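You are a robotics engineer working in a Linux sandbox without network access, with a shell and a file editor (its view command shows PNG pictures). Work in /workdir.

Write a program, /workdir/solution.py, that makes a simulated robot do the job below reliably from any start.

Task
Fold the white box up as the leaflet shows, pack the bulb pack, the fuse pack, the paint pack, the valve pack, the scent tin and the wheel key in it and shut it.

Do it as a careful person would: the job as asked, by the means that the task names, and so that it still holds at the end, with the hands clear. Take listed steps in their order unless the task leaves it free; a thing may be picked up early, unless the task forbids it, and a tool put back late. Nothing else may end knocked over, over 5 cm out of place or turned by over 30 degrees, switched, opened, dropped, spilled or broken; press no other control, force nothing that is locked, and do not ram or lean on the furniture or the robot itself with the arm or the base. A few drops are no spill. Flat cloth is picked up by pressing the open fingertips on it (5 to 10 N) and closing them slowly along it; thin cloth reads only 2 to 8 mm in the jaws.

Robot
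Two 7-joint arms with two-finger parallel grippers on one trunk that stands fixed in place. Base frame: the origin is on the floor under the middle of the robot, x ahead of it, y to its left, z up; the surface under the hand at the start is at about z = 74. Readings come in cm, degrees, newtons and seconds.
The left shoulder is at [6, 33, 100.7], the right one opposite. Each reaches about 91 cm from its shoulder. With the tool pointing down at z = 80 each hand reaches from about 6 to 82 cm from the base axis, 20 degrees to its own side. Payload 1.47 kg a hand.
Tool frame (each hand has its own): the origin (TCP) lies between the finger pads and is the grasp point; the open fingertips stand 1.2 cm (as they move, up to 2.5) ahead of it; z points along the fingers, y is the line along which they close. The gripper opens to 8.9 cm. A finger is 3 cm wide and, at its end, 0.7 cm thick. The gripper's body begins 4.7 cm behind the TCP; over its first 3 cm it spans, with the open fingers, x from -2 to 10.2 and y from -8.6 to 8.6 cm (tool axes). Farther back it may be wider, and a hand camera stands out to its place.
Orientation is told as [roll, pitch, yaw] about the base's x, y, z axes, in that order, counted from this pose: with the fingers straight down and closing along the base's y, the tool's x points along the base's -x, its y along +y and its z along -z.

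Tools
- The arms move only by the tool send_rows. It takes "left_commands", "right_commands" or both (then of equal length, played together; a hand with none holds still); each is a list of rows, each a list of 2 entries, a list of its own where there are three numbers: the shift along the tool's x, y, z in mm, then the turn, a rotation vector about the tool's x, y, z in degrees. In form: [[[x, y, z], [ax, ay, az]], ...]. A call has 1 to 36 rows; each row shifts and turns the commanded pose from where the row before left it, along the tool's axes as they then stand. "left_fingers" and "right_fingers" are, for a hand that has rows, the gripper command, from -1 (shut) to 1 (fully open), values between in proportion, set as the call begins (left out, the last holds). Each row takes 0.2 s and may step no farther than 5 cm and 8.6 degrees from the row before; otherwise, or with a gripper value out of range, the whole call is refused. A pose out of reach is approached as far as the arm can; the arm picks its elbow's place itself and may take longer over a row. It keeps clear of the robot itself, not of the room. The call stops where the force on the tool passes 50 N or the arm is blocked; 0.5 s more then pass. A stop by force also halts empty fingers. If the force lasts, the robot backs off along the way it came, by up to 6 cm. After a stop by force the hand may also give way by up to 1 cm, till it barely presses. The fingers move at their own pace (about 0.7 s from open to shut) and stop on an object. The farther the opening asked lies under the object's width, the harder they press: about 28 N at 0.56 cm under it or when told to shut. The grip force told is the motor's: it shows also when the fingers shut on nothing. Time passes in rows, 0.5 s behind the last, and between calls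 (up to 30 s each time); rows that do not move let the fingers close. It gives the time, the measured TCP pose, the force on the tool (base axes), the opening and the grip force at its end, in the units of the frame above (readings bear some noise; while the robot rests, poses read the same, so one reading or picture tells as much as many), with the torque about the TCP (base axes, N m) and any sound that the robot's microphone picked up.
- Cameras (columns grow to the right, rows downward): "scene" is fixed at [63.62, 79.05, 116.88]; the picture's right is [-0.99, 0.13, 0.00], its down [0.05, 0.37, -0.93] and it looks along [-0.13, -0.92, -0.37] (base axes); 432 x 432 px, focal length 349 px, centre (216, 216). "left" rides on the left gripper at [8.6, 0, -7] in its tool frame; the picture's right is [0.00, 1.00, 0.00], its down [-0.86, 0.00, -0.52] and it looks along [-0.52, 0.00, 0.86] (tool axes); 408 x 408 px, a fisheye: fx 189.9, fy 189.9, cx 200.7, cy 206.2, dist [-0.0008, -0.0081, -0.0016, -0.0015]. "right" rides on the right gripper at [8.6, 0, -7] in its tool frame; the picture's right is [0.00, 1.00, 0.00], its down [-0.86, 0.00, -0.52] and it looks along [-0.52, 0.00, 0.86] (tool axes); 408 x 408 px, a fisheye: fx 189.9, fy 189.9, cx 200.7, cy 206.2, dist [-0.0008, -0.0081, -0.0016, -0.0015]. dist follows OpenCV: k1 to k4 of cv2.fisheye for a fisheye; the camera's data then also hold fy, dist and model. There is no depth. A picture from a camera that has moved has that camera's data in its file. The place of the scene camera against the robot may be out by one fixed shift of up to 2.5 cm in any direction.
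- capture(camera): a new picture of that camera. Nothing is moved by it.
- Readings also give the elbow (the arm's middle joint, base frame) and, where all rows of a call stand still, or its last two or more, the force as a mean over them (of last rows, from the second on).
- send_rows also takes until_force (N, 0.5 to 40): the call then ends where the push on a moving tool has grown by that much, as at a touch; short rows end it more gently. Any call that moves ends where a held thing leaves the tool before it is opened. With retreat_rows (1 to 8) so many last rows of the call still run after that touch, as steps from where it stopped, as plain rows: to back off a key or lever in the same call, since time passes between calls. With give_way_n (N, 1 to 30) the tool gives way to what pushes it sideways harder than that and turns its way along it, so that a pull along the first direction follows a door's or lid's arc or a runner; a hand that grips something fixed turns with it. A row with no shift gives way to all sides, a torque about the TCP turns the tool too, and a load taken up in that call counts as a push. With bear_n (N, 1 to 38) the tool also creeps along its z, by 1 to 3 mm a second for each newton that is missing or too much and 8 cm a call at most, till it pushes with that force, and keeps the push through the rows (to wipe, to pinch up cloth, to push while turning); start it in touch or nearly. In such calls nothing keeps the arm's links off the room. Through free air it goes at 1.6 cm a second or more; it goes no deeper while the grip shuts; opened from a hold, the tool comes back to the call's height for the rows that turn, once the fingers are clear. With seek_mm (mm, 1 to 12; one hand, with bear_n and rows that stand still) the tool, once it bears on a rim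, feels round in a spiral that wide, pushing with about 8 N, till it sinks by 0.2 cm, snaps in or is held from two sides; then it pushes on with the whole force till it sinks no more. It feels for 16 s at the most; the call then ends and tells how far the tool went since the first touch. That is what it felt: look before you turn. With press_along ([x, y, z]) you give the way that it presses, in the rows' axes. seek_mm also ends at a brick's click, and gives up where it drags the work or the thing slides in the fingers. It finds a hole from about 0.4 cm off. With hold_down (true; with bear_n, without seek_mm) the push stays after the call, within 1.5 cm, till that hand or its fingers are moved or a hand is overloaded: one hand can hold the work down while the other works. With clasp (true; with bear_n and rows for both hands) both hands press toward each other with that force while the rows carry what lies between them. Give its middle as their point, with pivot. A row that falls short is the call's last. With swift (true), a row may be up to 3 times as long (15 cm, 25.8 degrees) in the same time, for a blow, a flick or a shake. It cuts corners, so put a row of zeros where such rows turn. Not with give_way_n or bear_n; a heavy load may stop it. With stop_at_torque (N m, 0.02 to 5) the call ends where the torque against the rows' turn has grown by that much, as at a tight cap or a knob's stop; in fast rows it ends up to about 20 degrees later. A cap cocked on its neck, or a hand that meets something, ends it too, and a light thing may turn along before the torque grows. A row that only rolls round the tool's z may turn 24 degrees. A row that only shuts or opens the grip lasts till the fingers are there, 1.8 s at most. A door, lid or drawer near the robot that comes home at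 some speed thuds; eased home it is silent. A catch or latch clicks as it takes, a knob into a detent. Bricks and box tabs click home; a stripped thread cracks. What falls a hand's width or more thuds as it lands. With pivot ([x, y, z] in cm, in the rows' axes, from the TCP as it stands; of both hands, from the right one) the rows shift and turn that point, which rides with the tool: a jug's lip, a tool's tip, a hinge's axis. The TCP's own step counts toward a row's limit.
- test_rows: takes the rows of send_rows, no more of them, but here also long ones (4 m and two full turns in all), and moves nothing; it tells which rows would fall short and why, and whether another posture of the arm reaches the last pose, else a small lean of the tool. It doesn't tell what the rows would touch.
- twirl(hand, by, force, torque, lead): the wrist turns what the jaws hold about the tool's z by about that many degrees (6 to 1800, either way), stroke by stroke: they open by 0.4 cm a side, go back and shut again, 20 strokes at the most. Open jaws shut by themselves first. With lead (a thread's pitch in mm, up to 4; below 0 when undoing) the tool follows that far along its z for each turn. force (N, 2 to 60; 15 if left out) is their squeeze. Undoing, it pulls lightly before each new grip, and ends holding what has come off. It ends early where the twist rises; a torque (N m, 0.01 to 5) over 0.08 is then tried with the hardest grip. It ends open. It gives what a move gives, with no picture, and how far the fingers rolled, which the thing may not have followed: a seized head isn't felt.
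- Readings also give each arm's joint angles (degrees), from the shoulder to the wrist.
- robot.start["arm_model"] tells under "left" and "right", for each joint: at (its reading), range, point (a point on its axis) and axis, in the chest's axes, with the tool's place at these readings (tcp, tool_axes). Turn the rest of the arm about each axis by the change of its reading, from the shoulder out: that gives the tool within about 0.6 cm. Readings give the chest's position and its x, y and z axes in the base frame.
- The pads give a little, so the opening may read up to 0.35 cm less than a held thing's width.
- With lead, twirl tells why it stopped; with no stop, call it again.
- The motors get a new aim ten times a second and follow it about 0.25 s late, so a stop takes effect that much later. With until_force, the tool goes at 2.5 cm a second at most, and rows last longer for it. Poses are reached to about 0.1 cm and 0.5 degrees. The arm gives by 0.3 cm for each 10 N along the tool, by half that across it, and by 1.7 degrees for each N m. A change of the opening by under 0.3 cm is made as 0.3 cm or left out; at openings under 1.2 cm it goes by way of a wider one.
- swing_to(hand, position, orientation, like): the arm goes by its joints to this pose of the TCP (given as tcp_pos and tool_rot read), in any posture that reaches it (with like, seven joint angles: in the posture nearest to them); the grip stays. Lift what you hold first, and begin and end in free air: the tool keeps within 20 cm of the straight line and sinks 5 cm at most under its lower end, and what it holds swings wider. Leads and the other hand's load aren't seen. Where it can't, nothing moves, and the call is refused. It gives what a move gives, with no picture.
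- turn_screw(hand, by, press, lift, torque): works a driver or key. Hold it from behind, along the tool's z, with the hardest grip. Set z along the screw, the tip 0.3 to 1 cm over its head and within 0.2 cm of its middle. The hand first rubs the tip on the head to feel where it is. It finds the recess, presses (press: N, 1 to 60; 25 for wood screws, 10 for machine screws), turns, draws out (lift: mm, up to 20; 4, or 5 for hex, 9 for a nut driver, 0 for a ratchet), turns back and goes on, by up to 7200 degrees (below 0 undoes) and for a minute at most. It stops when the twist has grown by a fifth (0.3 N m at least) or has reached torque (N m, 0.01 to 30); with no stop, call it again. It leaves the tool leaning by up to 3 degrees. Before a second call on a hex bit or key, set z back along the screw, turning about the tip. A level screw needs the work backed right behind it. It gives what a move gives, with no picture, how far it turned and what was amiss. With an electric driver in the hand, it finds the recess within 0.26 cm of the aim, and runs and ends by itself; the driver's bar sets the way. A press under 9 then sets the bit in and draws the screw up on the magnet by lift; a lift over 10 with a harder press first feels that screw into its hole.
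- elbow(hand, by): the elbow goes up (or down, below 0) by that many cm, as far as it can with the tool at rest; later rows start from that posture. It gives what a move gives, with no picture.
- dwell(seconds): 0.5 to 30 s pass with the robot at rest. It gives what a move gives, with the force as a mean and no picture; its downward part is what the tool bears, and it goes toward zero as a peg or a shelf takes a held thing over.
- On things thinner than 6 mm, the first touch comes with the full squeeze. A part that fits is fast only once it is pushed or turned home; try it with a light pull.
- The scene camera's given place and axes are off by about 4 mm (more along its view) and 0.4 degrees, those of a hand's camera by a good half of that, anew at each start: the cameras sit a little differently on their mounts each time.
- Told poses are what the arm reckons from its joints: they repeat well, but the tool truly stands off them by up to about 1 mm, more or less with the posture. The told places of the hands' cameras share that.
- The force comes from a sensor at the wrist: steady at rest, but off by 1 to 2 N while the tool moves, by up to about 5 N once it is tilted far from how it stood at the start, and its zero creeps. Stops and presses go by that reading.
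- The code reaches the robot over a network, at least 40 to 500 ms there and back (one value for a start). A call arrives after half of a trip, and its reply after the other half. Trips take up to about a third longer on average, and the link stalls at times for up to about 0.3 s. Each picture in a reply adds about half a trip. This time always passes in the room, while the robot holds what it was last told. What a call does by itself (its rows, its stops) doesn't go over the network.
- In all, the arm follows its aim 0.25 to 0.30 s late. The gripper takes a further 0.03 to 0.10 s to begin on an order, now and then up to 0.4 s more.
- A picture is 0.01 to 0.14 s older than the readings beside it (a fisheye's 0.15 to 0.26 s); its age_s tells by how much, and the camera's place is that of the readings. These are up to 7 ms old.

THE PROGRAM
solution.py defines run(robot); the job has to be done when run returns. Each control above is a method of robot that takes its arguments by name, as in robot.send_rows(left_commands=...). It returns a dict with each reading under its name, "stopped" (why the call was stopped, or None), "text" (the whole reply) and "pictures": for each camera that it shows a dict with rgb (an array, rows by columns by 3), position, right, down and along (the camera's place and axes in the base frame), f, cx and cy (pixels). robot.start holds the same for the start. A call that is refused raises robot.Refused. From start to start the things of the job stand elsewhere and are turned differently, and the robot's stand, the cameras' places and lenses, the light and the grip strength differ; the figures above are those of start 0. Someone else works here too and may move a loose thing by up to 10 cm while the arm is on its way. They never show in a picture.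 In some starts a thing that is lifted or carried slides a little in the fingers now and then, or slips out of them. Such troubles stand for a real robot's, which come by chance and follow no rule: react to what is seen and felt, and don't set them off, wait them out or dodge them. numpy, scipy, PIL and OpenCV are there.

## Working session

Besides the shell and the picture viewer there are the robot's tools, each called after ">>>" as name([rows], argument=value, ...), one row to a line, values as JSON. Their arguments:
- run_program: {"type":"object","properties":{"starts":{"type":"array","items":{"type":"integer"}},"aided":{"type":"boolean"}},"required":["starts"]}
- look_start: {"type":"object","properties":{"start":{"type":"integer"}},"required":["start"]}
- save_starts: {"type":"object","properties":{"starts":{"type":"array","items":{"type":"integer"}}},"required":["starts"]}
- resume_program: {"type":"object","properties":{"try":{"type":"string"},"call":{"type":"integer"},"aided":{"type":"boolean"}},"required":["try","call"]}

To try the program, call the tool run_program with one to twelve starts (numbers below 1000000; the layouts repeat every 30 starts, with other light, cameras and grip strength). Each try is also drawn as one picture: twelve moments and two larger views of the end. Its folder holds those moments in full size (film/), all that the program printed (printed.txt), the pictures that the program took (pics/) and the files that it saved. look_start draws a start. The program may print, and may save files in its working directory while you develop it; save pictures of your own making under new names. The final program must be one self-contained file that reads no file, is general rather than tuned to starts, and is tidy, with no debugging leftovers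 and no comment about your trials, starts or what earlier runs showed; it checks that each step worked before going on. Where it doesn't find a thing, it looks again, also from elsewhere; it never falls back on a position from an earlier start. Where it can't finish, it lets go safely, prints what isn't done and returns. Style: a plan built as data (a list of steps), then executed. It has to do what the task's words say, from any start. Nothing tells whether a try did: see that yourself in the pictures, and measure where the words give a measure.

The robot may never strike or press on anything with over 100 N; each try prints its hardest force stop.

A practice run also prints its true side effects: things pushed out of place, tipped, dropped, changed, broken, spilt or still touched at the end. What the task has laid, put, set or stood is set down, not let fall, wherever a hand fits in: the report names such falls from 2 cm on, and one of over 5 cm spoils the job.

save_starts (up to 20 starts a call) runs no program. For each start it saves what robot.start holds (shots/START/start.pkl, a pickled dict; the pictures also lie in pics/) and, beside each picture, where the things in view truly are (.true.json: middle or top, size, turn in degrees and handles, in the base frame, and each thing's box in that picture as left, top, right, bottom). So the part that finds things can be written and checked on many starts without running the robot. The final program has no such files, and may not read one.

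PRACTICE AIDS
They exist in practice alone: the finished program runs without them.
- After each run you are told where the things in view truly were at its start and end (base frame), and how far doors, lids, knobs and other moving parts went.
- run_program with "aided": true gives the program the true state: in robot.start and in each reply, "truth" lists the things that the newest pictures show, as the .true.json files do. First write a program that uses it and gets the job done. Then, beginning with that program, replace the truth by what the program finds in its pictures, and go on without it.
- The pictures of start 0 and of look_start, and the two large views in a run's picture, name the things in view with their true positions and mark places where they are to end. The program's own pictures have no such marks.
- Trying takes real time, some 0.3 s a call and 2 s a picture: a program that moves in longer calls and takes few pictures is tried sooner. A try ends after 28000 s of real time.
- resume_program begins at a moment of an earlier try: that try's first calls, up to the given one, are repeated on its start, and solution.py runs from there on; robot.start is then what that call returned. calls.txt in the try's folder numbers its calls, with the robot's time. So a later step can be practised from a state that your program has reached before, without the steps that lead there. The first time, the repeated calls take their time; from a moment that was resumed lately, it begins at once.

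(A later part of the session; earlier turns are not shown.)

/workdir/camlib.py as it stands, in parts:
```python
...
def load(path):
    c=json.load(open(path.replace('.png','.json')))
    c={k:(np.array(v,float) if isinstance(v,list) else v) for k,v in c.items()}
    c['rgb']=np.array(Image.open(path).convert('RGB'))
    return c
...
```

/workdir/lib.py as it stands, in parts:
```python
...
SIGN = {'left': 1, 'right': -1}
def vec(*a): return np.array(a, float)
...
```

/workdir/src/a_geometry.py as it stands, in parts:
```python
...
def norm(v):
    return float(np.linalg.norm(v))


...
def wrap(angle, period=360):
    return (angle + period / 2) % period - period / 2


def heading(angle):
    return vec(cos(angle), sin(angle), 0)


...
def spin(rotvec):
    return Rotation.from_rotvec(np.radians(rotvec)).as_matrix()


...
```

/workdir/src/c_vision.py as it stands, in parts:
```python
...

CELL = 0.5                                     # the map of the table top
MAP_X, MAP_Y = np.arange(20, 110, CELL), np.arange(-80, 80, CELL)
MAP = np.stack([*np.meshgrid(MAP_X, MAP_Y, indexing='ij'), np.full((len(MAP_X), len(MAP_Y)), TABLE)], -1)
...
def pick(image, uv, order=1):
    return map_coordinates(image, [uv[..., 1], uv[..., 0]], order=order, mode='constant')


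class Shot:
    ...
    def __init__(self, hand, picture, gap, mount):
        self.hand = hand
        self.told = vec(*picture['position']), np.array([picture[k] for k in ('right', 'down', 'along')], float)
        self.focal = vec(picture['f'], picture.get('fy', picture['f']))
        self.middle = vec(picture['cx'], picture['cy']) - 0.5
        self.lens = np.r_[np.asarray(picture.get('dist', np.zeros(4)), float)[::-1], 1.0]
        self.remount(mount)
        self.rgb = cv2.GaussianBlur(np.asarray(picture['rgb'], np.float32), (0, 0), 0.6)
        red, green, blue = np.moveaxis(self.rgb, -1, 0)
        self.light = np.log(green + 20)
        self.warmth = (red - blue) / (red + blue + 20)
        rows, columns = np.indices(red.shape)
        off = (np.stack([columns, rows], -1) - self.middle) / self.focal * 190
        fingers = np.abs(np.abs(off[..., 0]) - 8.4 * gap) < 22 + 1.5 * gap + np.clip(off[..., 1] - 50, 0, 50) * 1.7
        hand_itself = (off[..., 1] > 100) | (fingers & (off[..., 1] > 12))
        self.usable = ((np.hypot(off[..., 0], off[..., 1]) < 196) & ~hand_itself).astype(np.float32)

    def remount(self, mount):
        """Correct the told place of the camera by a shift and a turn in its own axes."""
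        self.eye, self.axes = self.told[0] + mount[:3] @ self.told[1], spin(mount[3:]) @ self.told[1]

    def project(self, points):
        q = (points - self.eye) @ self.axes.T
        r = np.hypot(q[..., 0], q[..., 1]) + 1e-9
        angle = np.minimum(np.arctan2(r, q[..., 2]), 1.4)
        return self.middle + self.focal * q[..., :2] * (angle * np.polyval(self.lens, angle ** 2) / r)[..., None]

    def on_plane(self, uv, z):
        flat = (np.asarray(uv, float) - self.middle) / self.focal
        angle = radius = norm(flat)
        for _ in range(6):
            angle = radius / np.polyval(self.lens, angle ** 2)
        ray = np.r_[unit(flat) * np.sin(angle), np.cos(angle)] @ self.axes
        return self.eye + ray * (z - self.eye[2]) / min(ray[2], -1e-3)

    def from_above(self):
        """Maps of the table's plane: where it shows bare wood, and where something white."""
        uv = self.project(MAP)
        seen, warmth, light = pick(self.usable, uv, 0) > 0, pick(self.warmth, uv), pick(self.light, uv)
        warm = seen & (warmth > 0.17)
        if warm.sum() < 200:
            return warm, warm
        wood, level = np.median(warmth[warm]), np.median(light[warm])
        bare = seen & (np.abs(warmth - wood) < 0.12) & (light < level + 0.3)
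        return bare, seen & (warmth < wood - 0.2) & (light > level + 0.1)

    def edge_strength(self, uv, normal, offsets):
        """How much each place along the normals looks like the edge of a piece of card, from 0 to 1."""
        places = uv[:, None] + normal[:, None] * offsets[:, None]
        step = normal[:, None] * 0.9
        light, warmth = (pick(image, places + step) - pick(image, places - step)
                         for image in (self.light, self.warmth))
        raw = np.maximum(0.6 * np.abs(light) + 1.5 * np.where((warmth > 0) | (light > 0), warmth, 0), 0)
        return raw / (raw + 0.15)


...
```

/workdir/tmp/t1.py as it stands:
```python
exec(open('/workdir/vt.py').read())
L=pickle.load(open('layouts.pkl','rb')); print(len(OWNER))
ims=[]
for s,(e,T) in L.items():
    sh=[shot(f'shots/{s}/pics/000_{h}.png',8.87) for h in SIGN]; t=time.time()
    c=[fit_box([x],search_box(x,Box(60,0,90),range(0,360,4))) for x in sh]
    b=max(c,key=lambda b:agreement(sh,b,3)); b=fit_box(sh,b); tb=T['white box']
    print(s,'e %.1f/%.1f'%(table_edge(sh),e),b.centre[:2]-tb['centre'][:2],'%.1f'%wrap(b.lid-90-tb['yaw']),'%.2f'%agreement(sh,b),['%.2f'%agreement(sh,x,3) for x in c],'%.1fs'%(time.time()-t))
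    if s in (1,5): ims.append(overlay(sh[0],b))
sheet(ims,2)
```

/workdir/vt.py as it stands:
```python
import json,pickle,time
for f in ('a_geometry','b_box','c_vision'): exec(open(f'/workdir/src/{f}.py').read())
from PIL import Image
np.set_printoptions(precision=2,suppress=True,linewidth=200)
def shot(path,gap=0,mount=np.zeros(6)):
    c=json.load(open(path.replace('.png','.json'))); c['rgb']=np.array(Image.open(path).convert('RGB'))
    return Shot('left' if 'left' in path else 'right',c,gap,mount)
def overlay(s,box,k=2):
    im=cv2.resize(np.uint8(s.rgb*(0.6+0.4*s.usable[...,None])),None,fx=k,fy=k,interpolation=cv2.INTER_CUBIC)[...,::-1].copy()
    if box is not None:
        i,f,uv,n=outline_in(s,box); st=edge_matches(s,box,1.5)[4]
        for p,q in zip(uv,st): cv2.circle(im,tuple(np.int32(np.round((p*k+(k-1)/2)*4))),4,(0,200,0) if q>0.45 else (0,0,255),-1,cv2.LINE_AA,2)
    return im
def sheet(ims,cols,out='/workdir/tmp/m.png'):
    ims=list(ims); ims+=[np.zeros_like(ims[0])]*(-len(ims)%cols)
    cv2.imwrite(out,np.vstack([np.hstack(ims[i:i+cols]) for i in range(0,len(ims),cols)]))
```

View /workdir/tmp/m.png

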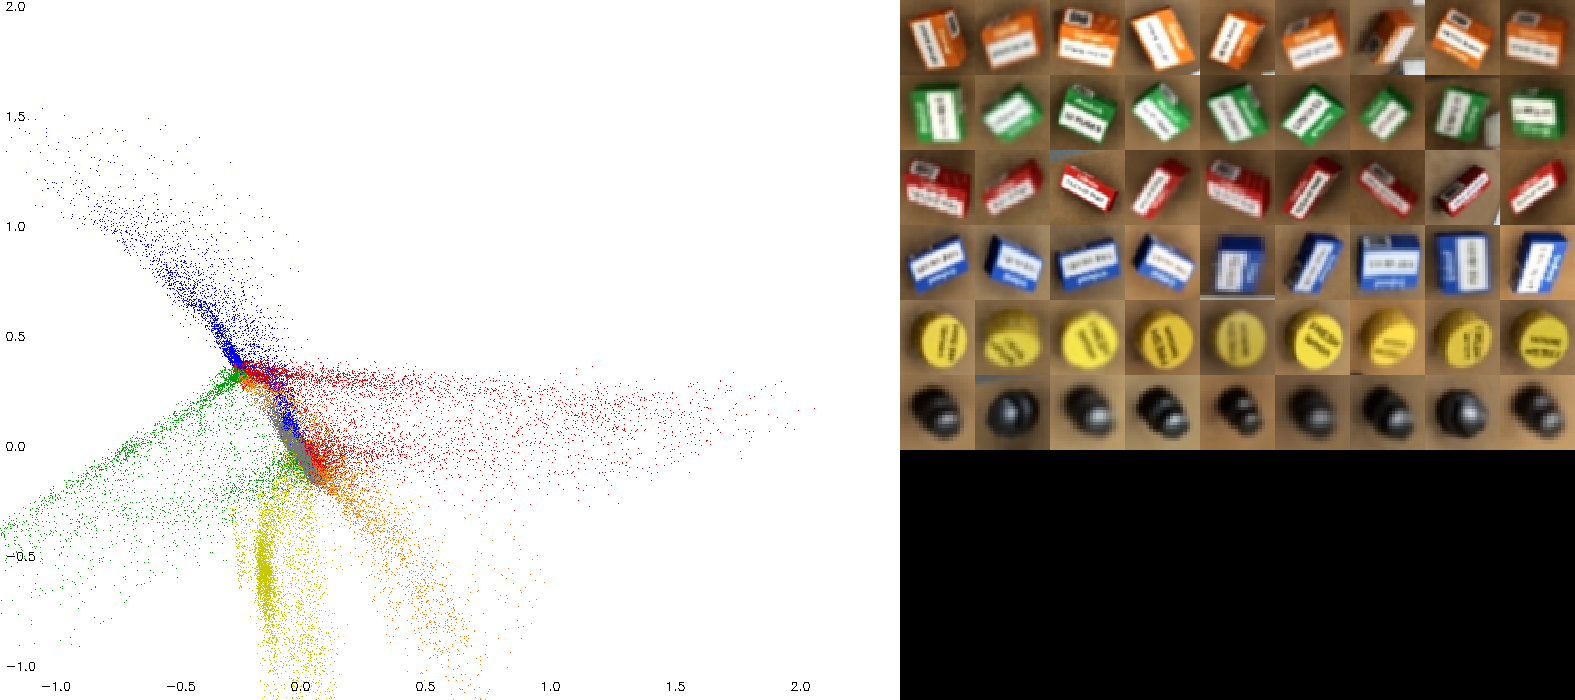

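```bash
cd /workdir; python - <<'EOF'
s=open('src/c_vision.py').read()
old=s[s.index("    def from_above(self):"):s.index("    def edge_strength")]
new='''    def from_above(self):
        """Maps of the table's plane: where it shows bare wood, and where something white."""
        uv = self.project(MAP)
        seen = pick(self.usable, uv, 0) > 0
        red, blue, bright = (pick(image, uv) for image in (self.red, self.blue, self.bright))
        bare = (np.abs(blue + 0.02) < 0.2) & (np.abs(red + 0.55 * blue) < 0.12) & (bright < 0.35)
        return seen & bare, seen & (blue > 0.22) & (blue < 0.55) & (bright > 0.1)

'''
s=s.replace(old,new)
s=s.replace('''~hand_itself).astype(np.float32)
''','''~hand_itself).astype(np.float32)
        warm = (self.usable > 0) & (self.warmth > 0.17) & (self.warmth < 0.45) & (red > 1.1 * green)
        tone = np.log(self.rgb + 8)
        tone -= np.median(tone[warm], 0) if warm.sum() > 3000 else np.log(WOOD + 8)
        self.bright = tone[..., 1]             # brightness, redness and blueness beside the wood's
        self.red, self.blue = tone[..., 0] - self.bright, tone[..., 2] - self.bright
''')
s=s.replace("CELL = 0.5 ","WOOD = vec(144, 112, 75)\nCELL = 0.5 ")
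open('src/c_vision.py','w').write(s)
EOF
cat > src/d_things.py <<'EOF'

# ---------------------------------------------------------------- finding the things to pack

Kind = namedtuple('Kind', 'size round colour')
KINDS = {
    'bulb pack': Kind((6.2, 3.8, 3.4), False, lambda s: (s.red > 0.22) & (s.blue < -0.55 * s.red)),
    'fuse pack': Kind((5.2, 4.0, 2.0), False, lambda s: (s.red < -0.42) & (s.blue < 0.25)),
    'paint pack': Kind((8.4, 2.7, 2.7), False, lambda s: (s.red > 0.33) & (s.blue > -0.3 * s.red)),
    'valve pack': Kind((7.0, 3.6, 2.2), False, lambda s: s.blue > 0.68),
    'scent tin': Kind((5.2, 5.2, 2.7), True, lambda s: (s.red > -0.33) & (s.red < 0.15) & (s.blue < -0.33 - s.red)),
    'wheel key': Kind((2.8, 2.8, 3.6), True,
                      lambda s: (s.bright < -0.6) & (np.hypot(s.red + 0.2, s.blue - 0.33) < 0.22)),
}
Thing = namedtuple('Thing', 'name foot yaw size misfit')       # size: along yaw, across it, upright
COMPASS = np.array([heading(angle)[:2] for angle in range(0, 360, 12)])


def solid(name, size):
    """Points whose hull is the thing, standing on the origin."""
    if not KINDS[name].round:
        return np.array([(x, y, z) for x in (-0.5, 0.5) for y in (-0.5, 0.5) for z in (0, 1)]) * size
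    rings = ((0.5, 0), (0.5, 0.6), (0.4, 1)) if name == 'wheel key' else ((0.5, 0), (0.5, 1))
    return np.array([(*(radius * way), z) for radius, z in rings for way in COMPASS]) * size


def stances(name):
    """The sizes with which a thing can lie on the table, the usual one first."""
    a, b, c = KINDS[name].size
    return [(a, b, c)] if KINDS[name].round else [(a, b, c), (a, c, b), (b, c, a)]


def fit_thing(shot, name, pixels, floor):
    """The pose in which the thing's hull best matches a patch of pixels."""
    extent = (pixels @ COMPASS.T).max(0) + 0.3
    guess = shot.on_plane(pixels.mean(0), floor + KINDS[name].size[2] / 2)
    scale = norm(guess - shot.eye) / shot.focal[0]
    fits = []
    for rank, size in enumerate(stances(name)):
        points = solid(name, size)

        def misfit(p):
            hull = shot.project(vec(p[0], p[1], floor) + points @ spin(Z * p[2]).T)
            return ((hull @ COMPASS.T).max(0) - extent) * scale

        for yaw in (0,) if KINDS[name].round else (0, 45, 90, 135):
            best = least_squares(misfit, (*guess[:2], yaw), loss='soft_l1', f_scale=0.2, x_scale=(1, 1, 20),
                                 max_nfev=20)
            error = np.sqrt(np.mean(best.fun ** 2)) + 0.15 * bool(rank)
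            fits.append(Thing(name, vec(*best.x[:2], floor), float(best.x[2]), size, float(error)))
    return min(fits, key=lambda thing: thing.misfit)


def things_in(shot, name, allowed, floor=TABLE):
    """All that looks like the named thing in a picture, at places that allowed(point) accepts."""
    mask = cv2.morphologyEx(np.uint8(KINDS[name].colour(shot) & (shot.usable > 0)), cv2.MORPH_OPEN,
                            np.ones((2, 2), np.uint8))
    join = int(np.clip(1.6 * shot.focal[0] / (shot.eye[2] - floor), 5, 17)) | 1
    count, labels = cv2.connectedComponents(cv2.dilate(mask, np.ones((join, join), np.uint8)))
    found = []
    for label in range(1, count):
        pixels = np.argwhere((labels == label) & (mask > 0))[:, ::-1] - 0.5
        place = shot.on_plane(pixels.mean(0), floor + 1.5)
        area = len(pixels) * (norm(place - shot.eye) / shot.focal[0]) ** 2
        if 2.5 < area < 70 and allowed(place):
            found.append(fit_thing(shot, name, pixels, floor))
    return [thing for thing in found if thing.misfit < 0.6]

EOF
sed -i "s/('a_geometry','b_box','c_vision')/('a_geometry','b_box','c_vision','d_things')/" vt.py
cat > tmp/t3.py <<'EOF'
exec(open('/workdir/vt.py').read())
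L=pickle.load(open('layouts.pkl','rb')); E={n:[] for n in KINDS}
for s,(e,T) in L.items():
  for h in SIGN:
    x=shot(f'shots/{s}/pics/000_{h}.png',8.87)
    for n in KINDS:
        t=T[n]; c=vec(*t['centre']); uv=x.project(c+vec(1,1,0)*4*np.array([[1,1,0],[1,-1,0],[-1,1,0],[-1,-1,0]])); vis=pick(x.usable,uv,0).min()>0
        F=things_in(x,n,lambda p:e+1<p[0]<e+52 and abs(p[1])<68)
        good=[f for f in F if norm(f.foot[:2]-c[:2])<2]
        for f in F:
            if norm(f.foot[:2]-c[:2])>=2: print(s,h,n,'false',f.foot,'%.2f'%f.misfit,c)
        if vis and not good: print(s,h,n,'missed',c)
        if vis and good: f=good[0]; E[n].append([*(f.foot[:2]-c[:2]),0 if KINDS[n].round else wrap(f.yaw-t['yaw'],180),f.misfit,f.size!=KINDS[n].size])
for n,e in E.items(): e=np.array(e); print(n,len(e),e.mean(0),e.std(0),np.abs(e).max(0))
EOF
python tmp/t3.py | tail -40;  python tmp/t1.py | awk '{print $1,$3,$4,$5,$6,$7,$8}' | tr '\n' ';'
```

```text
19 left fuse pack missed [ 63.4 -30.5  75. ]
19 right bulb pack missed [ 54.  -30.8  75.7]
19 right valve pack missed [77.3 48.8 75.1]
20 left paint pack missed [ 71.1 -14.   75.3]
20 right paint pack missed [ 71.1 -14.   75.3]
20 right valve pack missed [54.5 45.8 75.1]
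20 right wheel key missed [69.4 33.8 75.8]
21 left fuse pack missed [ 82.4 -38.7  75. ]
21 left paint pack missed [ 53.5 -39.7  75.3]
22 right valve pack missed [84.2 46.6 75.1]
22 right wheel key missed [46.3 28.7 75.8]
23 right valve pack missed [53.3 27.1 75.1]
23 right wheel key missed [72.5 24.7 75.8]
24 left fuse pack missed [ 79.2 -31.6  75. ]
24 left valve pack missed [49.6 39.5 75.1]
24 left wheel key missed [73.3 53.2 75.8]
25 left valve pack missed [51.1 29.  75.1]
25 left wheel key missed [39.1 28.7 75.8]
25 right bulb pack missed [ 64.1 -32.3  75.7]
25 right valve pack missed [51.1 29.  75.1]
25 right wheel key missed [39.1 28.7 75.8]
26 left fuse pack missed [ 58.5 -51.6  75. ]
26 left paint pack missed [ 50.6 -42.6  75.3]
26 right valve pack missed [75.1 12.4 75.1]
27 left bulb pack missed [ 64.7 -43.3  75.7]
27 right fuse pack missed [ 50.8 -33.8  75. ]
27 right valve pack missed [56.5 37.6 75.1]
27 right wheel key missed [47.4 19.8 75.8]
28 left bulb pack missed [ 68.1 -48.5  75.7]
28 left paint pack missed [ 61.  -44.   75.3]
28 right valve pack missed [66.8 36.3 75.1]
28 right wheel key missed [69.3 25.7 75.8]
29 right valve pack missed [61.7 19.8 75.1]
29 right wheel key missed [43.7 25.4 75.8]
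bulb pack 14 [0.06 0.51 2.82 0.4  0.  ] [0.32 0.57 7.18 0.11 0.  ] [ 0.6   1.71 21.31  0.57  0.  ]
fuse pack 17 [-0.05  0.42  0.93  0.38  0.24] [ 0.55  0.51 21.31  0.17  0.42] [ 1.17  1.39 45.5   0.59  1.  ]
paint pack 18 [0.09 0.32 2.01 0.34 0.  ] [0.27 0.39 7.35 0.13 0.  ] [ 0.64  1.02 23.91  0.59  0.  ]
valve pack 6 [ 0.19 -0.07 -3.89  0.41  0.17] [0.22 0.32 5.18 0.12 0.37] [ 0.44  0.53 12.92  0.56  1.  ]
scent tin 33 [0.24 0.51 0.   0.15 0.  ] [0.25 0.61 0.   0.08 0.  ] [0.78 1.9  0.   0.34 0.  ]
wheel key 11 [0.07 0.27 0.   0.46 0.  ] [0.27 0.15 0.   0.08 0.  ] [0.66 0.54 0.   0.59 0.  ]
960      ;0 35.8/36.0 [-0.19 -0.23] 0.3 0.89 ['0.90',;1 44.8/46.2 [-0.05 0.27] 0.1 0.82 ['0.82',;2 40.8/41.0 [-0.04 -0.27] 0.5 0.82 ['0.82',;3 44.8/44.8 [-0.11 0.32] 0.7 0.82 ['0.83',;4 36.2/36.2 [-0.02 0.25] 0.0 0.89 ['0.92',;5 36.2/36.5 [0.03 0.07] -0.1 0.84 ['0.84',;6 40.2/41.0 [-0.1 0.01] -0.0 0.82 ['0.83',;7 35.8/36.5 [0.17 0.24] 0.3 0.86 ['0.86',;8 44.8/45.2 [-0.22 -0.24] 0.4 0.82 ['0.82',;9 40.8/41.0 [-0.02 -0.32] 0.4 0.88 ['0.88',;10 36.2/36.2 [ 0.06 -0.13] 0.1 0.83;11 40.2/40.8 [-0.19 0.05] 0.2 0.87 ['0.88',;12 35.8/36.0 [-0.1 0.21] 0.0 0.88 ['0.89',;13 36.2/36.5 [0.08 0.13] 0.2 0.90 ['0.89',;14 31.2/31.2 [0.12 0.1 ] 0.2 0.87;15 40.2/40.5 [-0.09 0.03] -0.2 0.88 ['0.89',;16 40.2/41.0 [-0.3 0.12] -0.2 0.78 ['0.80',;17 35.8/35.8 [-0.13 0.13] -0.4 0.94 ['0.94',;18 35.2/35.8 [-0.25 -0.21] 0.6 0.82 ['0.82',;19 31.2/31.2 [ 0.07 -0.07] 0.3 0.88;20 34.8/34.8 [-0.24 -0.32] -0.4 0.79 ['0.79',;21 40.2/40.2 [-0.08 -0.03] 0.6 0.88 ['0.88',;22 40.8/40.8 [-0.08 0.04] 0.2 0.88 ['0.89',;23 39.8/41.2 [-0.28 0.04] 0.3 0.80 ['0.51',;24 40.2/41.2 [-0.1 0.1] 0.5 0.87 ['0.87',;25 30.8/31.0 [-0.07 0.2 ] 0.2 0.84;26 40.2/40.2 [-0.17 0.13] -0.5 0.89 ['0.89',;27 40.2/40.2 [-0.36 0.13] 0.6 0.83 ['0.84',;28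 40.8/40.8 [-0.12 -0.29] -0.0 0.86 ['0.85',;29 35.2/35.2 [-0.19 0.2 ] 0.4 0.88;
```

```bash
cd /workdir && ls && wc -l src/* lib.py steps.py && cat src/a_geometry.py src/b_box.py
```

```text
camlib.py
dev.py
e1.py
e2.py
e3.py
e4.py
e5.py
e6.py
f1.py
f2.py
f3.py
f4.py
f5.py
f6.py
f7.py
layouts.pkl
layouts.py
lib.py
mont.py
pics
runs
shots
solution.py
src
start0
steps.py
t.py
tmp
vt.py
   71 src/a_geometry.py
  112 src/b_box.py
  192 src/c_vision.py
   67 src/d_things.py
  126 lib.py
  310 steps.py
  878 total
"""Fold the white mailer box, pack the six things in it and shut it.

The flat blank is laid along the table's edge so that a finger gets under its panels. One hand holds
it down while the other folds each panel past square, because the creases spring back. The hand
cameras measure the box and its folds after every step. Lengths are in cm, angles in degrees.
"""
from collections import namedtuple

import cv2
import numpy as np
from scipy.ndimage import map_coordinates
from scipy.optimize import least_squares, minimize
from scipy.spatial.transform import Rotation

X, Y, Z = np.eye(3)
TABLE = 74.0
SIGN = {'left': 1, 'right': -1}


class Trouble(Exception):
    """A step went wrong; it may be tried again after a new look."""


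# ---------------------------------------------------------------- geometry

def vec(*values):
    return np.array(values, float)


def norm(v):
    return float(np.linalg.norm(v))


def unit(v):
    return v / (np.linalg.norm(v, axis=-1, keepdims=True) + 1e-12)


def cos(angle):
    return np.cos(np.radians(angle))


def sin(angle):
    return np.sin(np.radians(angle))


def wrap(angle, period=360):
    return (angle + period / 2) % period - period / 2


def heading(angle):
    return vec(cos(angle), sin(angle), 0)


def bearing(v):
    return float(np.degrees(np.arctan2(v[1], v[0])))


def spin(rotvec):
    return Rotation.from_rotvec(np.radians(rotvec)).as_matrix()


def turn(a, b):
    """Rotation vector from orientation a to orientation b, in the axes of a."""
    return np.degrees(Rotation.from_matrix(a.T @ b).as_rotvec())


def tool(camera=0, toward=0, lean=0):
    """Fingers down with the camera on the given bearing, the wrist then leant toward another bearing."""
    x = heading(camera)
    return spin(heading(toward + 90) * lean) @ np.c_[x, np.cross(-Z, x), -Z]


# ---------------------------------------------------------------- the box
# Box axes: origin on the table under the middle of the base, a away from the robot, v toward the lid.

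HALF = 0.15                                    # half the card's thickness
SIDE, FRONT, BACK = 10.16, -8.16, 8.16         # where the creases lie on the flat blank
TOP, INNER, LID, WING, FLAP, EAR = -12.97, -13.62, 12.97, 9.7, 28.27, 7.83
WALL, TUCK = 4.8, 3.9                          # width of a wall, and of a wing or the flap
Panel = namedtuple('Panel', 'parent hinge out outline')
ENDS = {'far': 1, 'near': -1}


def blank_panels():
    def across(parent, v, out, half):
        return Panel(parent, vec(0, v, HALF), out, half + [(-a, w) for a, w in half[::-1]])

    panels = {
        'base': across(None, 0, Y, [(SIDE, FRONT), (SIDE, BACK)]),
        'front wall': across('base', FRONT, -Y, [(SIDE, TOP), (SIDE, FRONT)]),
        'wall top': across('front wall', TOP, -Y, [(9.95, INNER), (9.95, TOP)]),
        'inner wall': across('wall top', INNER, -Y, [(3.7, -18.2), (4.0, -18.5), (7.2, -18.5), (7.5, -18.2),
                                                     (9.55, -18.2), (9.85, INNER)]),
        'back wall': across('base', BACK, Y, [(10.0, BACK), (10.0, LID)]),
        'lid': across('back wall', LID, Y, [(WING, LID), (WING, FLAP)]),
        'flap': across('lid', FLAP, Y, [(9.1, FLAP), (8.0, 32.2)]),
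    }
    for end, s in ENDS.items():
        for name, parent, hinge, out, outline in (
            ('side', 'base', (SIDE, 0), X, [(SIDE, -EAR), (14.95, -EAR), (14.95, EAR), (SIDE, EAR)]),
            ('front ear', end + ' side', (0, -EAR), -Y,
             [(10.45, -13.7), (13.85, -13.7), (14.8, -11.8), (14.8, -EAR), (10.45, -EAR)]),
            ('back ear', end + ' side', (0, EAR), Y,
             [(10.45, EAR), (14.8, EAR), (14.8, 11.3), (13.8, 13.25), (10.45, 13.25)]),
            ('wing', 'lid', (WING, 0), X,
             [(WING, 13.5), (11.1, 14.2), (12.1, 15.2), (13.6, 18), (13.6, 26), (WING, 27.5)]),
        ):
            flip = vec(s, 1, 1)
            panels[f'{end} {name}'] = Panel(parent, vec(*hinge, HALF) * flip, out * flip,
                                            [(s * a, v) for a, v in outline[::s]])
    return panels


PANELS = blank_panels()
NAMES = list(PANELS)


def family(name):
    """A panel and all that hang on it."""
    return [name] + [m for child, p in PANELS.items() if p.parent == name for m in family(child)]


def outline_points():
    """Rows of: panel, crease that the point lies on (or -1), point, way along the edge, way out."""
    rows = []
    for i, name in enumerate(NAMES):
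        corners = np.array([(a, v, HALF) for a, v in PANELS[name].outline])
        for p, q in zip(corners, np.roll(corners, -1, 0)):
            along, n = unit(q - p), int(norm(q - p) / 0.6)
            for point in (p + (q - p) * (k + 0.5) / n for k in range(n)):
                crease = -1
                for j, (other, panel) in enumerate(PANELS.items()):
                    joined = other == name or panel.parent == name
                    inside = cv2.pointPolygonTest(np.float32(panel.outline), tuple(point[:2]), True) > -0.02
                    if j and joined and inside and abs((point - panel.hinge) @ panel.out) < 0.02:
                        crease = j
                rows.append([i, crease, *point, *along, *np.cross(along, Z)])
    table = np.array(rows)
    return table[:, 0].astype(int), table[:, 1].astype(int), table[:, 2:5], table[:, 5:8], table[:, 8:]


OWNER, CREASE, POINT, ALONG, OUTWARD = outline_points()


class Box:
    """Where the box lies, which way its lid points and how far each panel is folded."""

    def __init__(self, x, y, lid, folds=None):
        self.centre, self.lid = vec(x, y, TABLE), lid
        self.folds = dict(folds or dict.fromkeys(NAMES, 0.0))
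        self.side = 1 if sin(lid) > 0 else -1
        self.axes = np.c_[self.side * heading(lid - 90), heading(lid), Z]
        self.rear, self.fore = ('left', 'right')[::self.side]      # the hands on the lid's and the front's side

    def moved(self, dx=0.0, dy=0.0, dturn=0.0, folds=None):
        return Box(self.centre[0] + dx, self.centre[1] + dy, self.lid + dturn, {**self.folds, **(folds or {})})

    def world(self, point):
        return self.centre + np.asarray(point, float) @ self.axes.T

    def local(self, point):
        return (point - self.centre) @ self.axes

    def at(self, point, rot, spot):
        """The hand's pose that puts a spot of the tool on a point; point and rot are in box axes."""
        return self.world(vec(*point) - rot @ vec(*spot)), self.axes @ rot @ np.diag([1.0, self.side, 1.0])

    def spot_of(self, pose, spot):
        return self.local(pose[0] + pose[1] @ (vec(*spot) * vec(1, self.side, 1)))

    def frames(self):
        """For each panel, the rotation and the shift that take the flat blank's points to the base frame."""
        bends = spin([np.cross(p.out, Z) * self.folds[name] for name, p in PANELS.items()])
        placed = {None: (self.axes, self.centre)}
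        for (name, panel), bend in zip(PANELS.items(), bends):
            rot, shift = placed[panel.parent]
            placed[name] = rot @ bend, shift + rot @ (panel.hinge - bend @ panel.hinge)
        return np.array([placed[n][0] for n in NAMES]), np.array([placed[n][1] for n in NAMES])

    def corners(self):
        return [np.array([(a, v, HALF) for a, v in p.outline]) @ rot.T + shift
                for p, rot, shift in zip(PANELS.values(), *self.frames())]
```

```bash
cd /workdir && cat src/c_vision.py src/d_things.py vt.py tmp/t3.py
```

```text
# ---------------------------------------------------------------- pictures

WOOD = vec(144, 112, 75)
CELL = 0.5                                     # the map of the table top
MAP_X, MAP_Y = np.arange(20, 110, CELL), np.arange(-80, 80, CELL)
MAP = np.stack([*np.meshgrid(MAP_X, MAP_Y, indexing='ij'), np.full((len(MAP_X), len(MAP_Y)), TABLE)], -1)


def cells(points):
    """Map column and row of points, as OpenCV draws them."""
    return np.stack([points[..., 1] - MAP_Y[0], points[..., 0] - MAP_X[0]], -1) / CELL


def pick(image, uv, order=1):
    return map_coordinates(image, [uv[..., 1], uv[..., 0]], order=order, mode='constant')


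class Shot:
    """A picture from a hand's camera, with what is needed to measure in it."""

    def __init__(self, hand, picture, gap, mount):
        self.hand = hand
        self.told = vec(*picture['position']), np.array([picture[k] for k in ('right', 'down', 'along')], float)
        self.focal = vec(picture['f'], picture.get('fy', picture['f']))
        self.middle = vec(picture['cx'], picture['cy']) - 0.5
        self.lens = np.r_[np.asarray(picture.get('dist', np.zeros(4)), float)[::-1], 1.0]
        self.remount(mount)
        self.rgb = cv2.GaussianBlur(np.asarray(picture['rgb'], np.float32), (0, 0), 0.6)
        red, green, blue = np.moveaxis(self.rgb, -1, 0)
        self.light = np.log(green + 20)
        self.warmth = (red - blue) / (red + blue + 20)
        rows, columns = np.indices(red.shape)
        off = (np.stack([columns, rows], -1) - self.middle) / self.focal * 190
        fingers = np.abs(np.abs(off[..., 0]) - 8.4 * gap) < 22 + 1.5 * gap + np.clip(off[..., 1] - 50, 0, 50) * 1.7
        hand_itself = (off[..., 1] > 100) | (fingers & (off[..., 1] > 12))
        self.usable = ((np.hypot(off[..., 0], off[..., 1]) < 196) & ~hand_itself).astype(np.float32)
        warm = (self.usable > 0) & (self.warmth > 0.17) & (self.warmth < 0.45) & (red > 1.1 * green)
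        tone = np.log(self.rgb + 8)
        tone -= np.median(tone[warm], 0) if warm.sum() > 3000 else np.log(WOOD + 8)
        self.bright = tone[..., 1]             # brightness, redness and blueness beside the wood's
        self.red, self.blue = tone[..., 0] - self.bright, tone[..., 2] - self.bright

    def remount(self, mount):
        """Correct the told place of the camera by a shift and a turn in its own axes."""
        self.eye, self.axes = self.told[0] + mount[:3] @ self.told[1], spin(mount[3:]) @ self.told[1]

    def project(self, points):
        q = (points - self.eye) @ self.axes.T
        r = np.hypot(q[..., 0], q[..., 1]) + 1e-9
        angle = np.minimum(np.arctan2(r, q[..., 2]), 1.4)
        return self.middle + self.focal * q[..., :2] * (angle * np.polyval(self.lens, angle ** 2) / r)[..., None]

    def on_plane(self, uv, z):
        flat = (np.asarray(uv, float) - self.middle) / self.focal
        angle = radius = norm(flat)
        for _ in range(6):
            angle = radius / np.polyval(self.lens, angle ** 2)
        ray = np.r_[unit(flat) * np.sin(angle), np.cos(angle)] @ self.axes
        return self.eye + ray * (z - self.eye[2]) / min(ray[2], -1e-3)

    def from_above(self):
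        """Maps of the table's plane: where it shows bare wood, and where something white."""
        uv = self.project(MAP)
        seen = pick(self.usable, uv, 0) > 0
        red, blue, bright = (pick(image, uv) for image in (self.red, self.blue, self.bright))
        bare = (np.abs(blue + 0.02) < 0.2) & (np.abs(red + 0.55 * blue) < 0.12) & (bright < 0.35)
        return seen & bare, seen & (blue > 0.22) & (blue < 0.55) & (bright > 0.1)

    def edge_strength(self, uv, normal, offsets):
        """How much each place along the normals looks like the edge of a piece of card, from 0 to 1."""
        places = uv[:, None] + normal[:, None] * offsets[:, None]
        step = normal[:, None] * 0.9
        light, warmth = (pick(image, places + step) - pick(image, places - step)
                         for image in (self.light, self.warmth))
        raw = np.maximum(0.6 * np.abs(light) + 1.5 * np.where((warmth > 0) | (light > 0), warmth, 0), 0)
        return raw / (raw + 0.15)


# ---------------------------------------------------------------- finding the box

def outline_in(shot, box, wanted=None):
    """The outline points that a picture shows: their numbers, which face is seen, pixels and normals."""
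    rots, shifts = box.frames()
    index = np.arange(len(OWNER)) if wanted is None else np.flatnonzero(np.isin(OWNER, wanted))
    rot = rots[OWNER[index]]
    point, along, outward = (np.einsum('nij,nj->ni', rot, v[index]) for v in (POINT, ALONG, OUTWARD))
    point += shifts[OWNER[index]]
    face = np.sign(np.sum((shot.eye - point) * rot[:, :, 2], 1))
    point += HALF * face[:, None] * rot[:, :, 2]
    uv = shot.project(point)
    folded = vec(*(box.folds[n] for n in NAMES))[CREASE[index]] > 40
    shown = (pick(shot.usable, uv, 0) > 0) & ((CREASE[index] < 0) | (folded & (face < 0)))
    for i, panel in enumerate(PANELS.values()):
        start, eye = (point - shifts[i]) @ rots[i], (shot.eye - shifts[i]) @ rots[i]
        share = (HALF - start[:, 2]) / (eye[2] - start[:, 2] + 1e-9)
        crossing = (start + share[:, None] * (eye - start))[:, :2]
        corners = cv2.convexHull(np.float32(panel.outline))[:, 0]
        sides = np.roll(corners, -1, 0) - corners
        inside = np.all((crossing[:, None] - corners) * unit(sides[:, ::-1] * (-1, 1)) @ vec(1, 1) > -0.1, 1)
        shown &= ~(inside & (share > 0.005) & (share < 1) & (OWNER[index] != i))
    run = shot.project(point + 0.2 * along) - uv
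    shown &= np.linalg.norm(run, axis=1) > 0.3
    normal = unit(run[:, ::-1] * (1, -1))
    normal *= np.where(np.sum(normal * (shot.project(point + 0.2 * outward) - uv), 1) < 0, -1, 1)[:, None]
    return index[shown], face[shown], uv[shown], normal[shown]


def edge_matches(shot, box, reach):
    """For each outline point in view, the likeliest edge within reach (pixels) and its strength."""
    index, face, uv, normal = outline_in(shot, box)
    offsets = np.linspace(-reach, reach, int(8 * reach) + 1)
    strength = shot.edge_strength(uv, normal, offsets)
    best = np.argmax(strength * (1 - 0.25 * (offsets / reach) ** 2), 1)
    return index, face, uv + normal * offsets[best, None], normal, strength[np.arange(len(best)), best]


def agreement(shots, box, reach=1.5):
    """The share of the outline in view that has an edge under it."""
    strength = np.concatenate([edge_matches(shot, box, reach)[4] for shot in shots])
    return float(np.sum(strength > 0.45) / (len(strength) + 10))


def fit_box(shots, box, free=(), mounts=None, reaches=(6, 3, 2)):
    """Lay the outline on the pictures' edges. Named folds and the cameras' mounts may be fitted too."""
    hands = sorted(mounts or ())
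    slack = np.r_[[10, 10, 30], np.full(len(free), 8.0), np.tile([0.2] * 3 + [0.25] * 3, len(hands))]

    def trial(change):
        for shot in shots if hands else ():
            shot.remount(mounts[shot.hand] + change[3 + len(free):].reshape(-1, 6)[hands.index(shot.hand)])
        return box.moved(*change[:3], {n: box.folds[n] + d for n, d in zip(free, change[3:])})

    def misfit(change, matches):
        rots, shifts = trial(change).frames()
        parts = []
        for shot, (index, face, target, normal, strength) in zip(shots, matches):
            point = np.einsum('nij,nj->ni', rots[OWNER[index]], POINT[index] + np.outer(face, Z) * HALF)
            error = np.sum((shot.project(point + shifts[OWNER[index]]) - target) * normal, 1)
            parts.append(np.sign(error) * np.sqrt(np.log1p(error ** 2)) * np.clip(3 * strength - 1, 0, 1))
        return np.concatenate(parts + [change / slack])

    change = np.zeros(len(slack))
    for reach in reaches:
        matches = [edge_matches(shot, trial(change), reach) for shot in shots]
        change = least_squares(misfit, change, args=(matches,), x_scale=slack, max_nfev=15).x
    box = trial(change)
    for hand, delta in zip(hands, change[3 + len(free):].reshape(-1, 6)):
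        mounts[hand] = mounts[hand] + delta
    return box


def read_fold(shots, box, name, low, high):
    """The box with one fold set to the angle at which its panel best fits the pictures."""
    wanted = [NAMES.index(n) for n in family(name)]

    def score(angle):
        total = 0.0
        for shot in shots:
            _, _, uv, normal = outline_in(shot, box.moved(folds={name: angle}), wanted)
            total += np.sum(shot.edge_strength(uv, normal, vec(-0.6, 0, 0.6)).max(1) - 0.3)
        return total

    return box.moved(folds={name: max(np.arange(low, high + 1, 2.0), key=score)})


def search_box(shot, box, turns):
    """Find the box anywhere on the table by its white shape, trying it turned by each of the angles."""
    bare, white = shot.from_above()
    evidence, pad = np.float32(white) - np.float32(bare), 70
    evidence = np.pad(evidence, pad)
    found = []
    for angle in turns:
        trial, shape = box.moved(dturn=angle), np.zeros((2 * pad + 1, 2 * pad + 1), np.uint8)
        for corners in trial.corners():
            rise = np.minimum((corners[:, 2:] - TABLE) / (shot.eye[2] - TABLE), 0.6)
            shadow = shot.eye + (corners - shot.eye) / (1 - rise)
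            cv2.fillPoly(shape, [np.int32(np.round(cells(shadow) - cells(box.centre) + pad))], 1)
        template = 2 * np.float32(shape) - cv2.dilate(shape, np.ones((11, 11), np.uint8))
        _, best, _, (column, row) = cv2.minMaxLoc(cv2.matchTemplate(evidence, template, cv2.TM_CCORR))
        found.append((best, angle, MAP[row, column] - box.centre))
    _, angle, shift = max(found, key=lambda f: f[0])
    return box.moved(shift[0], shift[1], angle)


def table_edge(shots):
    """The x of the table's near edge."""
    bare = np.any([shot.from_above()[0] for shot in shots], 0)
    bare = cv2.morphologyEx(np.uint8(bare), cv2.MORPH_OPEN, np.ones((3, 3), np.uint8))[:, np.abs(MAP_Y) < 45]
    starts = MAP_X[np.argmax(bare, 0)][bare.any(0)]
    return float(np.percentile(starts, 25)) - CELL / 2 if len(starts) > 30 else None


# ---------------------------------------------------------------- finding the things to pack

Kind = namedtuple('Kind', 'size round colour')
KINDS = {
    'bulb pack': Kind((6.2, 3.8, 3.4), False, lambda s: (s.red > 0.22) & (s.blue < -0.55 * s.red)),
    'fuse pack': Kind((5.2, 4.0, 2.0), False, lambda s: (s.red < -0.42) & (s.blue < 0.25)),
    'paint pack': Kind((8.4, 2.7, 2.7), False, lambda s: (s.red > 0.33) & (s.blue > -0.3 * s.red)),
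    'valve pack': Kind((7.0, 3.6, 2.2), False, lambda s: s.blue > 0.68),
    'scent tin': Kind((5.2, 5.2, 2.7), True, lambda s: (s.red > -0.33) & (s.red < 0.15) & (s.blue < -0.33 - s.red)),
    'wheel key': Kind((2.8, 2.8, 3.6), True,
                      lambda s: (s.bright < -0.6) & (np.hypot(s.red + 0.2, s.blue - 0.33) < 0.22)),
}
Thing = namedtuple('Thing', 'name foot yaw size misfit')       # size: along yaw, across it, upright
COMPASS = np.array([heading(angle)[:2] for angle in range(0, 360, 12)])


def solid(name, size):
    """Points whose hull is the thing, standing on the origin."""
    if not KINDS[name].round:
        return np.array([(x, y, z) for x in (-0.5, 0.5) for y in (-0.5, 0.5) for z in (0, 1)]) * size
    rings = ((0.5, 0), (0.5, 0.6), (0.4, 1)) if name == 'wheel key' else ((0.5, 0), (0.5, 1))
    return np.array([(*(radius * way), z) for radius, z in rings for way in COMPASS]) * size


def stances(name):
    """The sizes with which a thing can lie on the table, the usual one first."""
    a, b, c = KINDS[name].size
    return [(a, b, c)] if KINDS[name].round else [(a, b, c), (a, c, b), (b, c, a)]


def fit_thing(shot, name, pixels, floor):
    """The pose in which the thing's hull best matches a patch of pixels."""
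    extent = (pixels @ COMPASS.T).max(0) + 0.3
    guess = shot.on_plane(pixels.mean(0), floor + KINDS[name].size[2] / 2)
    scale = norm(guess - shot.eye) / shot.focal[0]
    fits = []
    for rank, size in enumerate(stances(name)):
        points = solid(name, size)

        def misfit(p):
            hull = shot.project(vec(p[0], p[1], floor) + points @ spin(Z * p[2]).T)
            return ((hull @ COMPASS.T).max(0) - extent) * scale

        for yaw in (0,) if KINDS[name].round else (0, 45, 90, 135):
            best = least_squares(misfit, (*guess[:2], yaw), loss='soft_l1', f_scale=0.2, x_scale=(1, 1, 20),
                                 max_nfev=20)
            error = np.sqrt(np.mean(best.fun ** 2)) + 0.15 * bool(rank)
            fits.append(Thing(name, vec(*best.x[:2], floor), float(best.x[2]), size, float(error)))
    return min(fits, key=lambda thing: thing.misfit)


def things_in(shot, name, allowed, floor=TABLE):
    """All that looks like the named thing in a picture, at places that allowed(point) accepts."""
    mask = cv2.morphologyEx(np.uint8(KINDS[name].colour(shot) & (shot.usable > 0)), cv2.MORPH_OPEN,
                            np.ones((2, 2), np.uint8))
    join = int(np.clip(1.6 * shot.focal[0] / (shot.eye[2] - floor), 5, 17)) | 1
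    count, labels = cv2.connectedComponents(cv2.dilate(mask, np.ones((join, join), np.uint8)))
    found = []
    for label in range(1, count):
        pixels = np.argwhere((labels == label) & (mask > 0))[:, ::-1] - 0.5
        place = shot.on_plane(pixels.mean(0), floor + 1.5)
        area = len(pixels) * (norm(place - shot.eye) / shot.focal[0]) ** 2
        if 2.5 < area < 70 and allowed(place):
            found.append(fit_thing(shot, name, pixels, floor))
    return [thing for thing in found if thing.misfit < 0.6]

import json,pickle,time
for f in ('a_geometry','b_box','c_vision','d_things'): exec(open(f'/workdir/src/{f}.py').read())
from PIL import Image
np.set_printoptions(precision=2,suppress=True,linewidth=200)
def shot(path,gap=0,mount=np.zeros(6)):
    c=json.load(open(path.replace('.png','.json'))); c['rgb']=np.array(Image.open(path).convert('RGB'))
    return Shot('left' if 'left' in path else 'right',c,gap,mount)
def overlay(s,box,k=2):
    im=cv2.resize(np.uint8(s.rgb*(0.6+0.4*s.usable[...,None])),None,fx=k,fy=k,interpolation=cv2.INTER_CUBIC)[...,::-1].copy()
    if box is not None:
        i,f,uv,n=outline_in(s,box); st=edge_matches(s,box,1.5)[4]
        for p,q in zip(uv,st): cv2.circle(im,tuple(np.int32(np.round((p*k+(k-1)/2)*4))),4,(0,200,0) if q>0.45 else (0,0,255),-1,cv2.LINE_AA,2)
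    return im
def sheet(ims,cols,out='/workdir/tmp/m.png'):
    ims=list(ims); ims+=[np.zeros_like(ims[0])]*(-len(ims)%cols)
    cv2.imwrite(out,np.vstack([np.hstack(ims[i:i+cols]) for i in range(0,len(ims),cols)]))
exec(open('/workdir/vt.py').read())
L=pickle.load(open('layouts.pkl','rb')); E={n:[] for n in KINDS}
for s,(e,T) in L.items():
  for h in SIGN:
    x=shot(f'shots/{s}/pics/000_{h}.png',8.87)
    for n in KINDS:
        t=T[n]; c=vec(*t['centre']); uv=x.project(c+vec(1,1,0)*4*np.array([[1,1,0],[1,-1,0],[-1,1,0],[-1,-1,0]])); vis=pick(x.usable,uv,0).min()>0
        F=things_in(x,n,lambda p:e+1<p[0]<e+52 and abs(p[1])<68)
        good=[f for f in F if norm(f.foot[:2]-c[:2])<2]
        for f in F:
            if norm(f.foot[:2]-c[:2])>=2: print(s,h,n,'false',f.foot,'%.2f'%f.misfit,c)
        if vis and not good: print(s,h,n,'missed',c)
        if vis and good: f=good[0]; E[n].append([*(f.foot[:2]-c[:2]),0 if KINDS[n].round else wrap(f.yaw-t['yaw'],180),f.misfit,f.size!=KINDS[n].size])
for n,e in E.items(): e=np.array(e); print(n,len(e),e.mean(0),e.std(0),np.abs(e).max(0))
```

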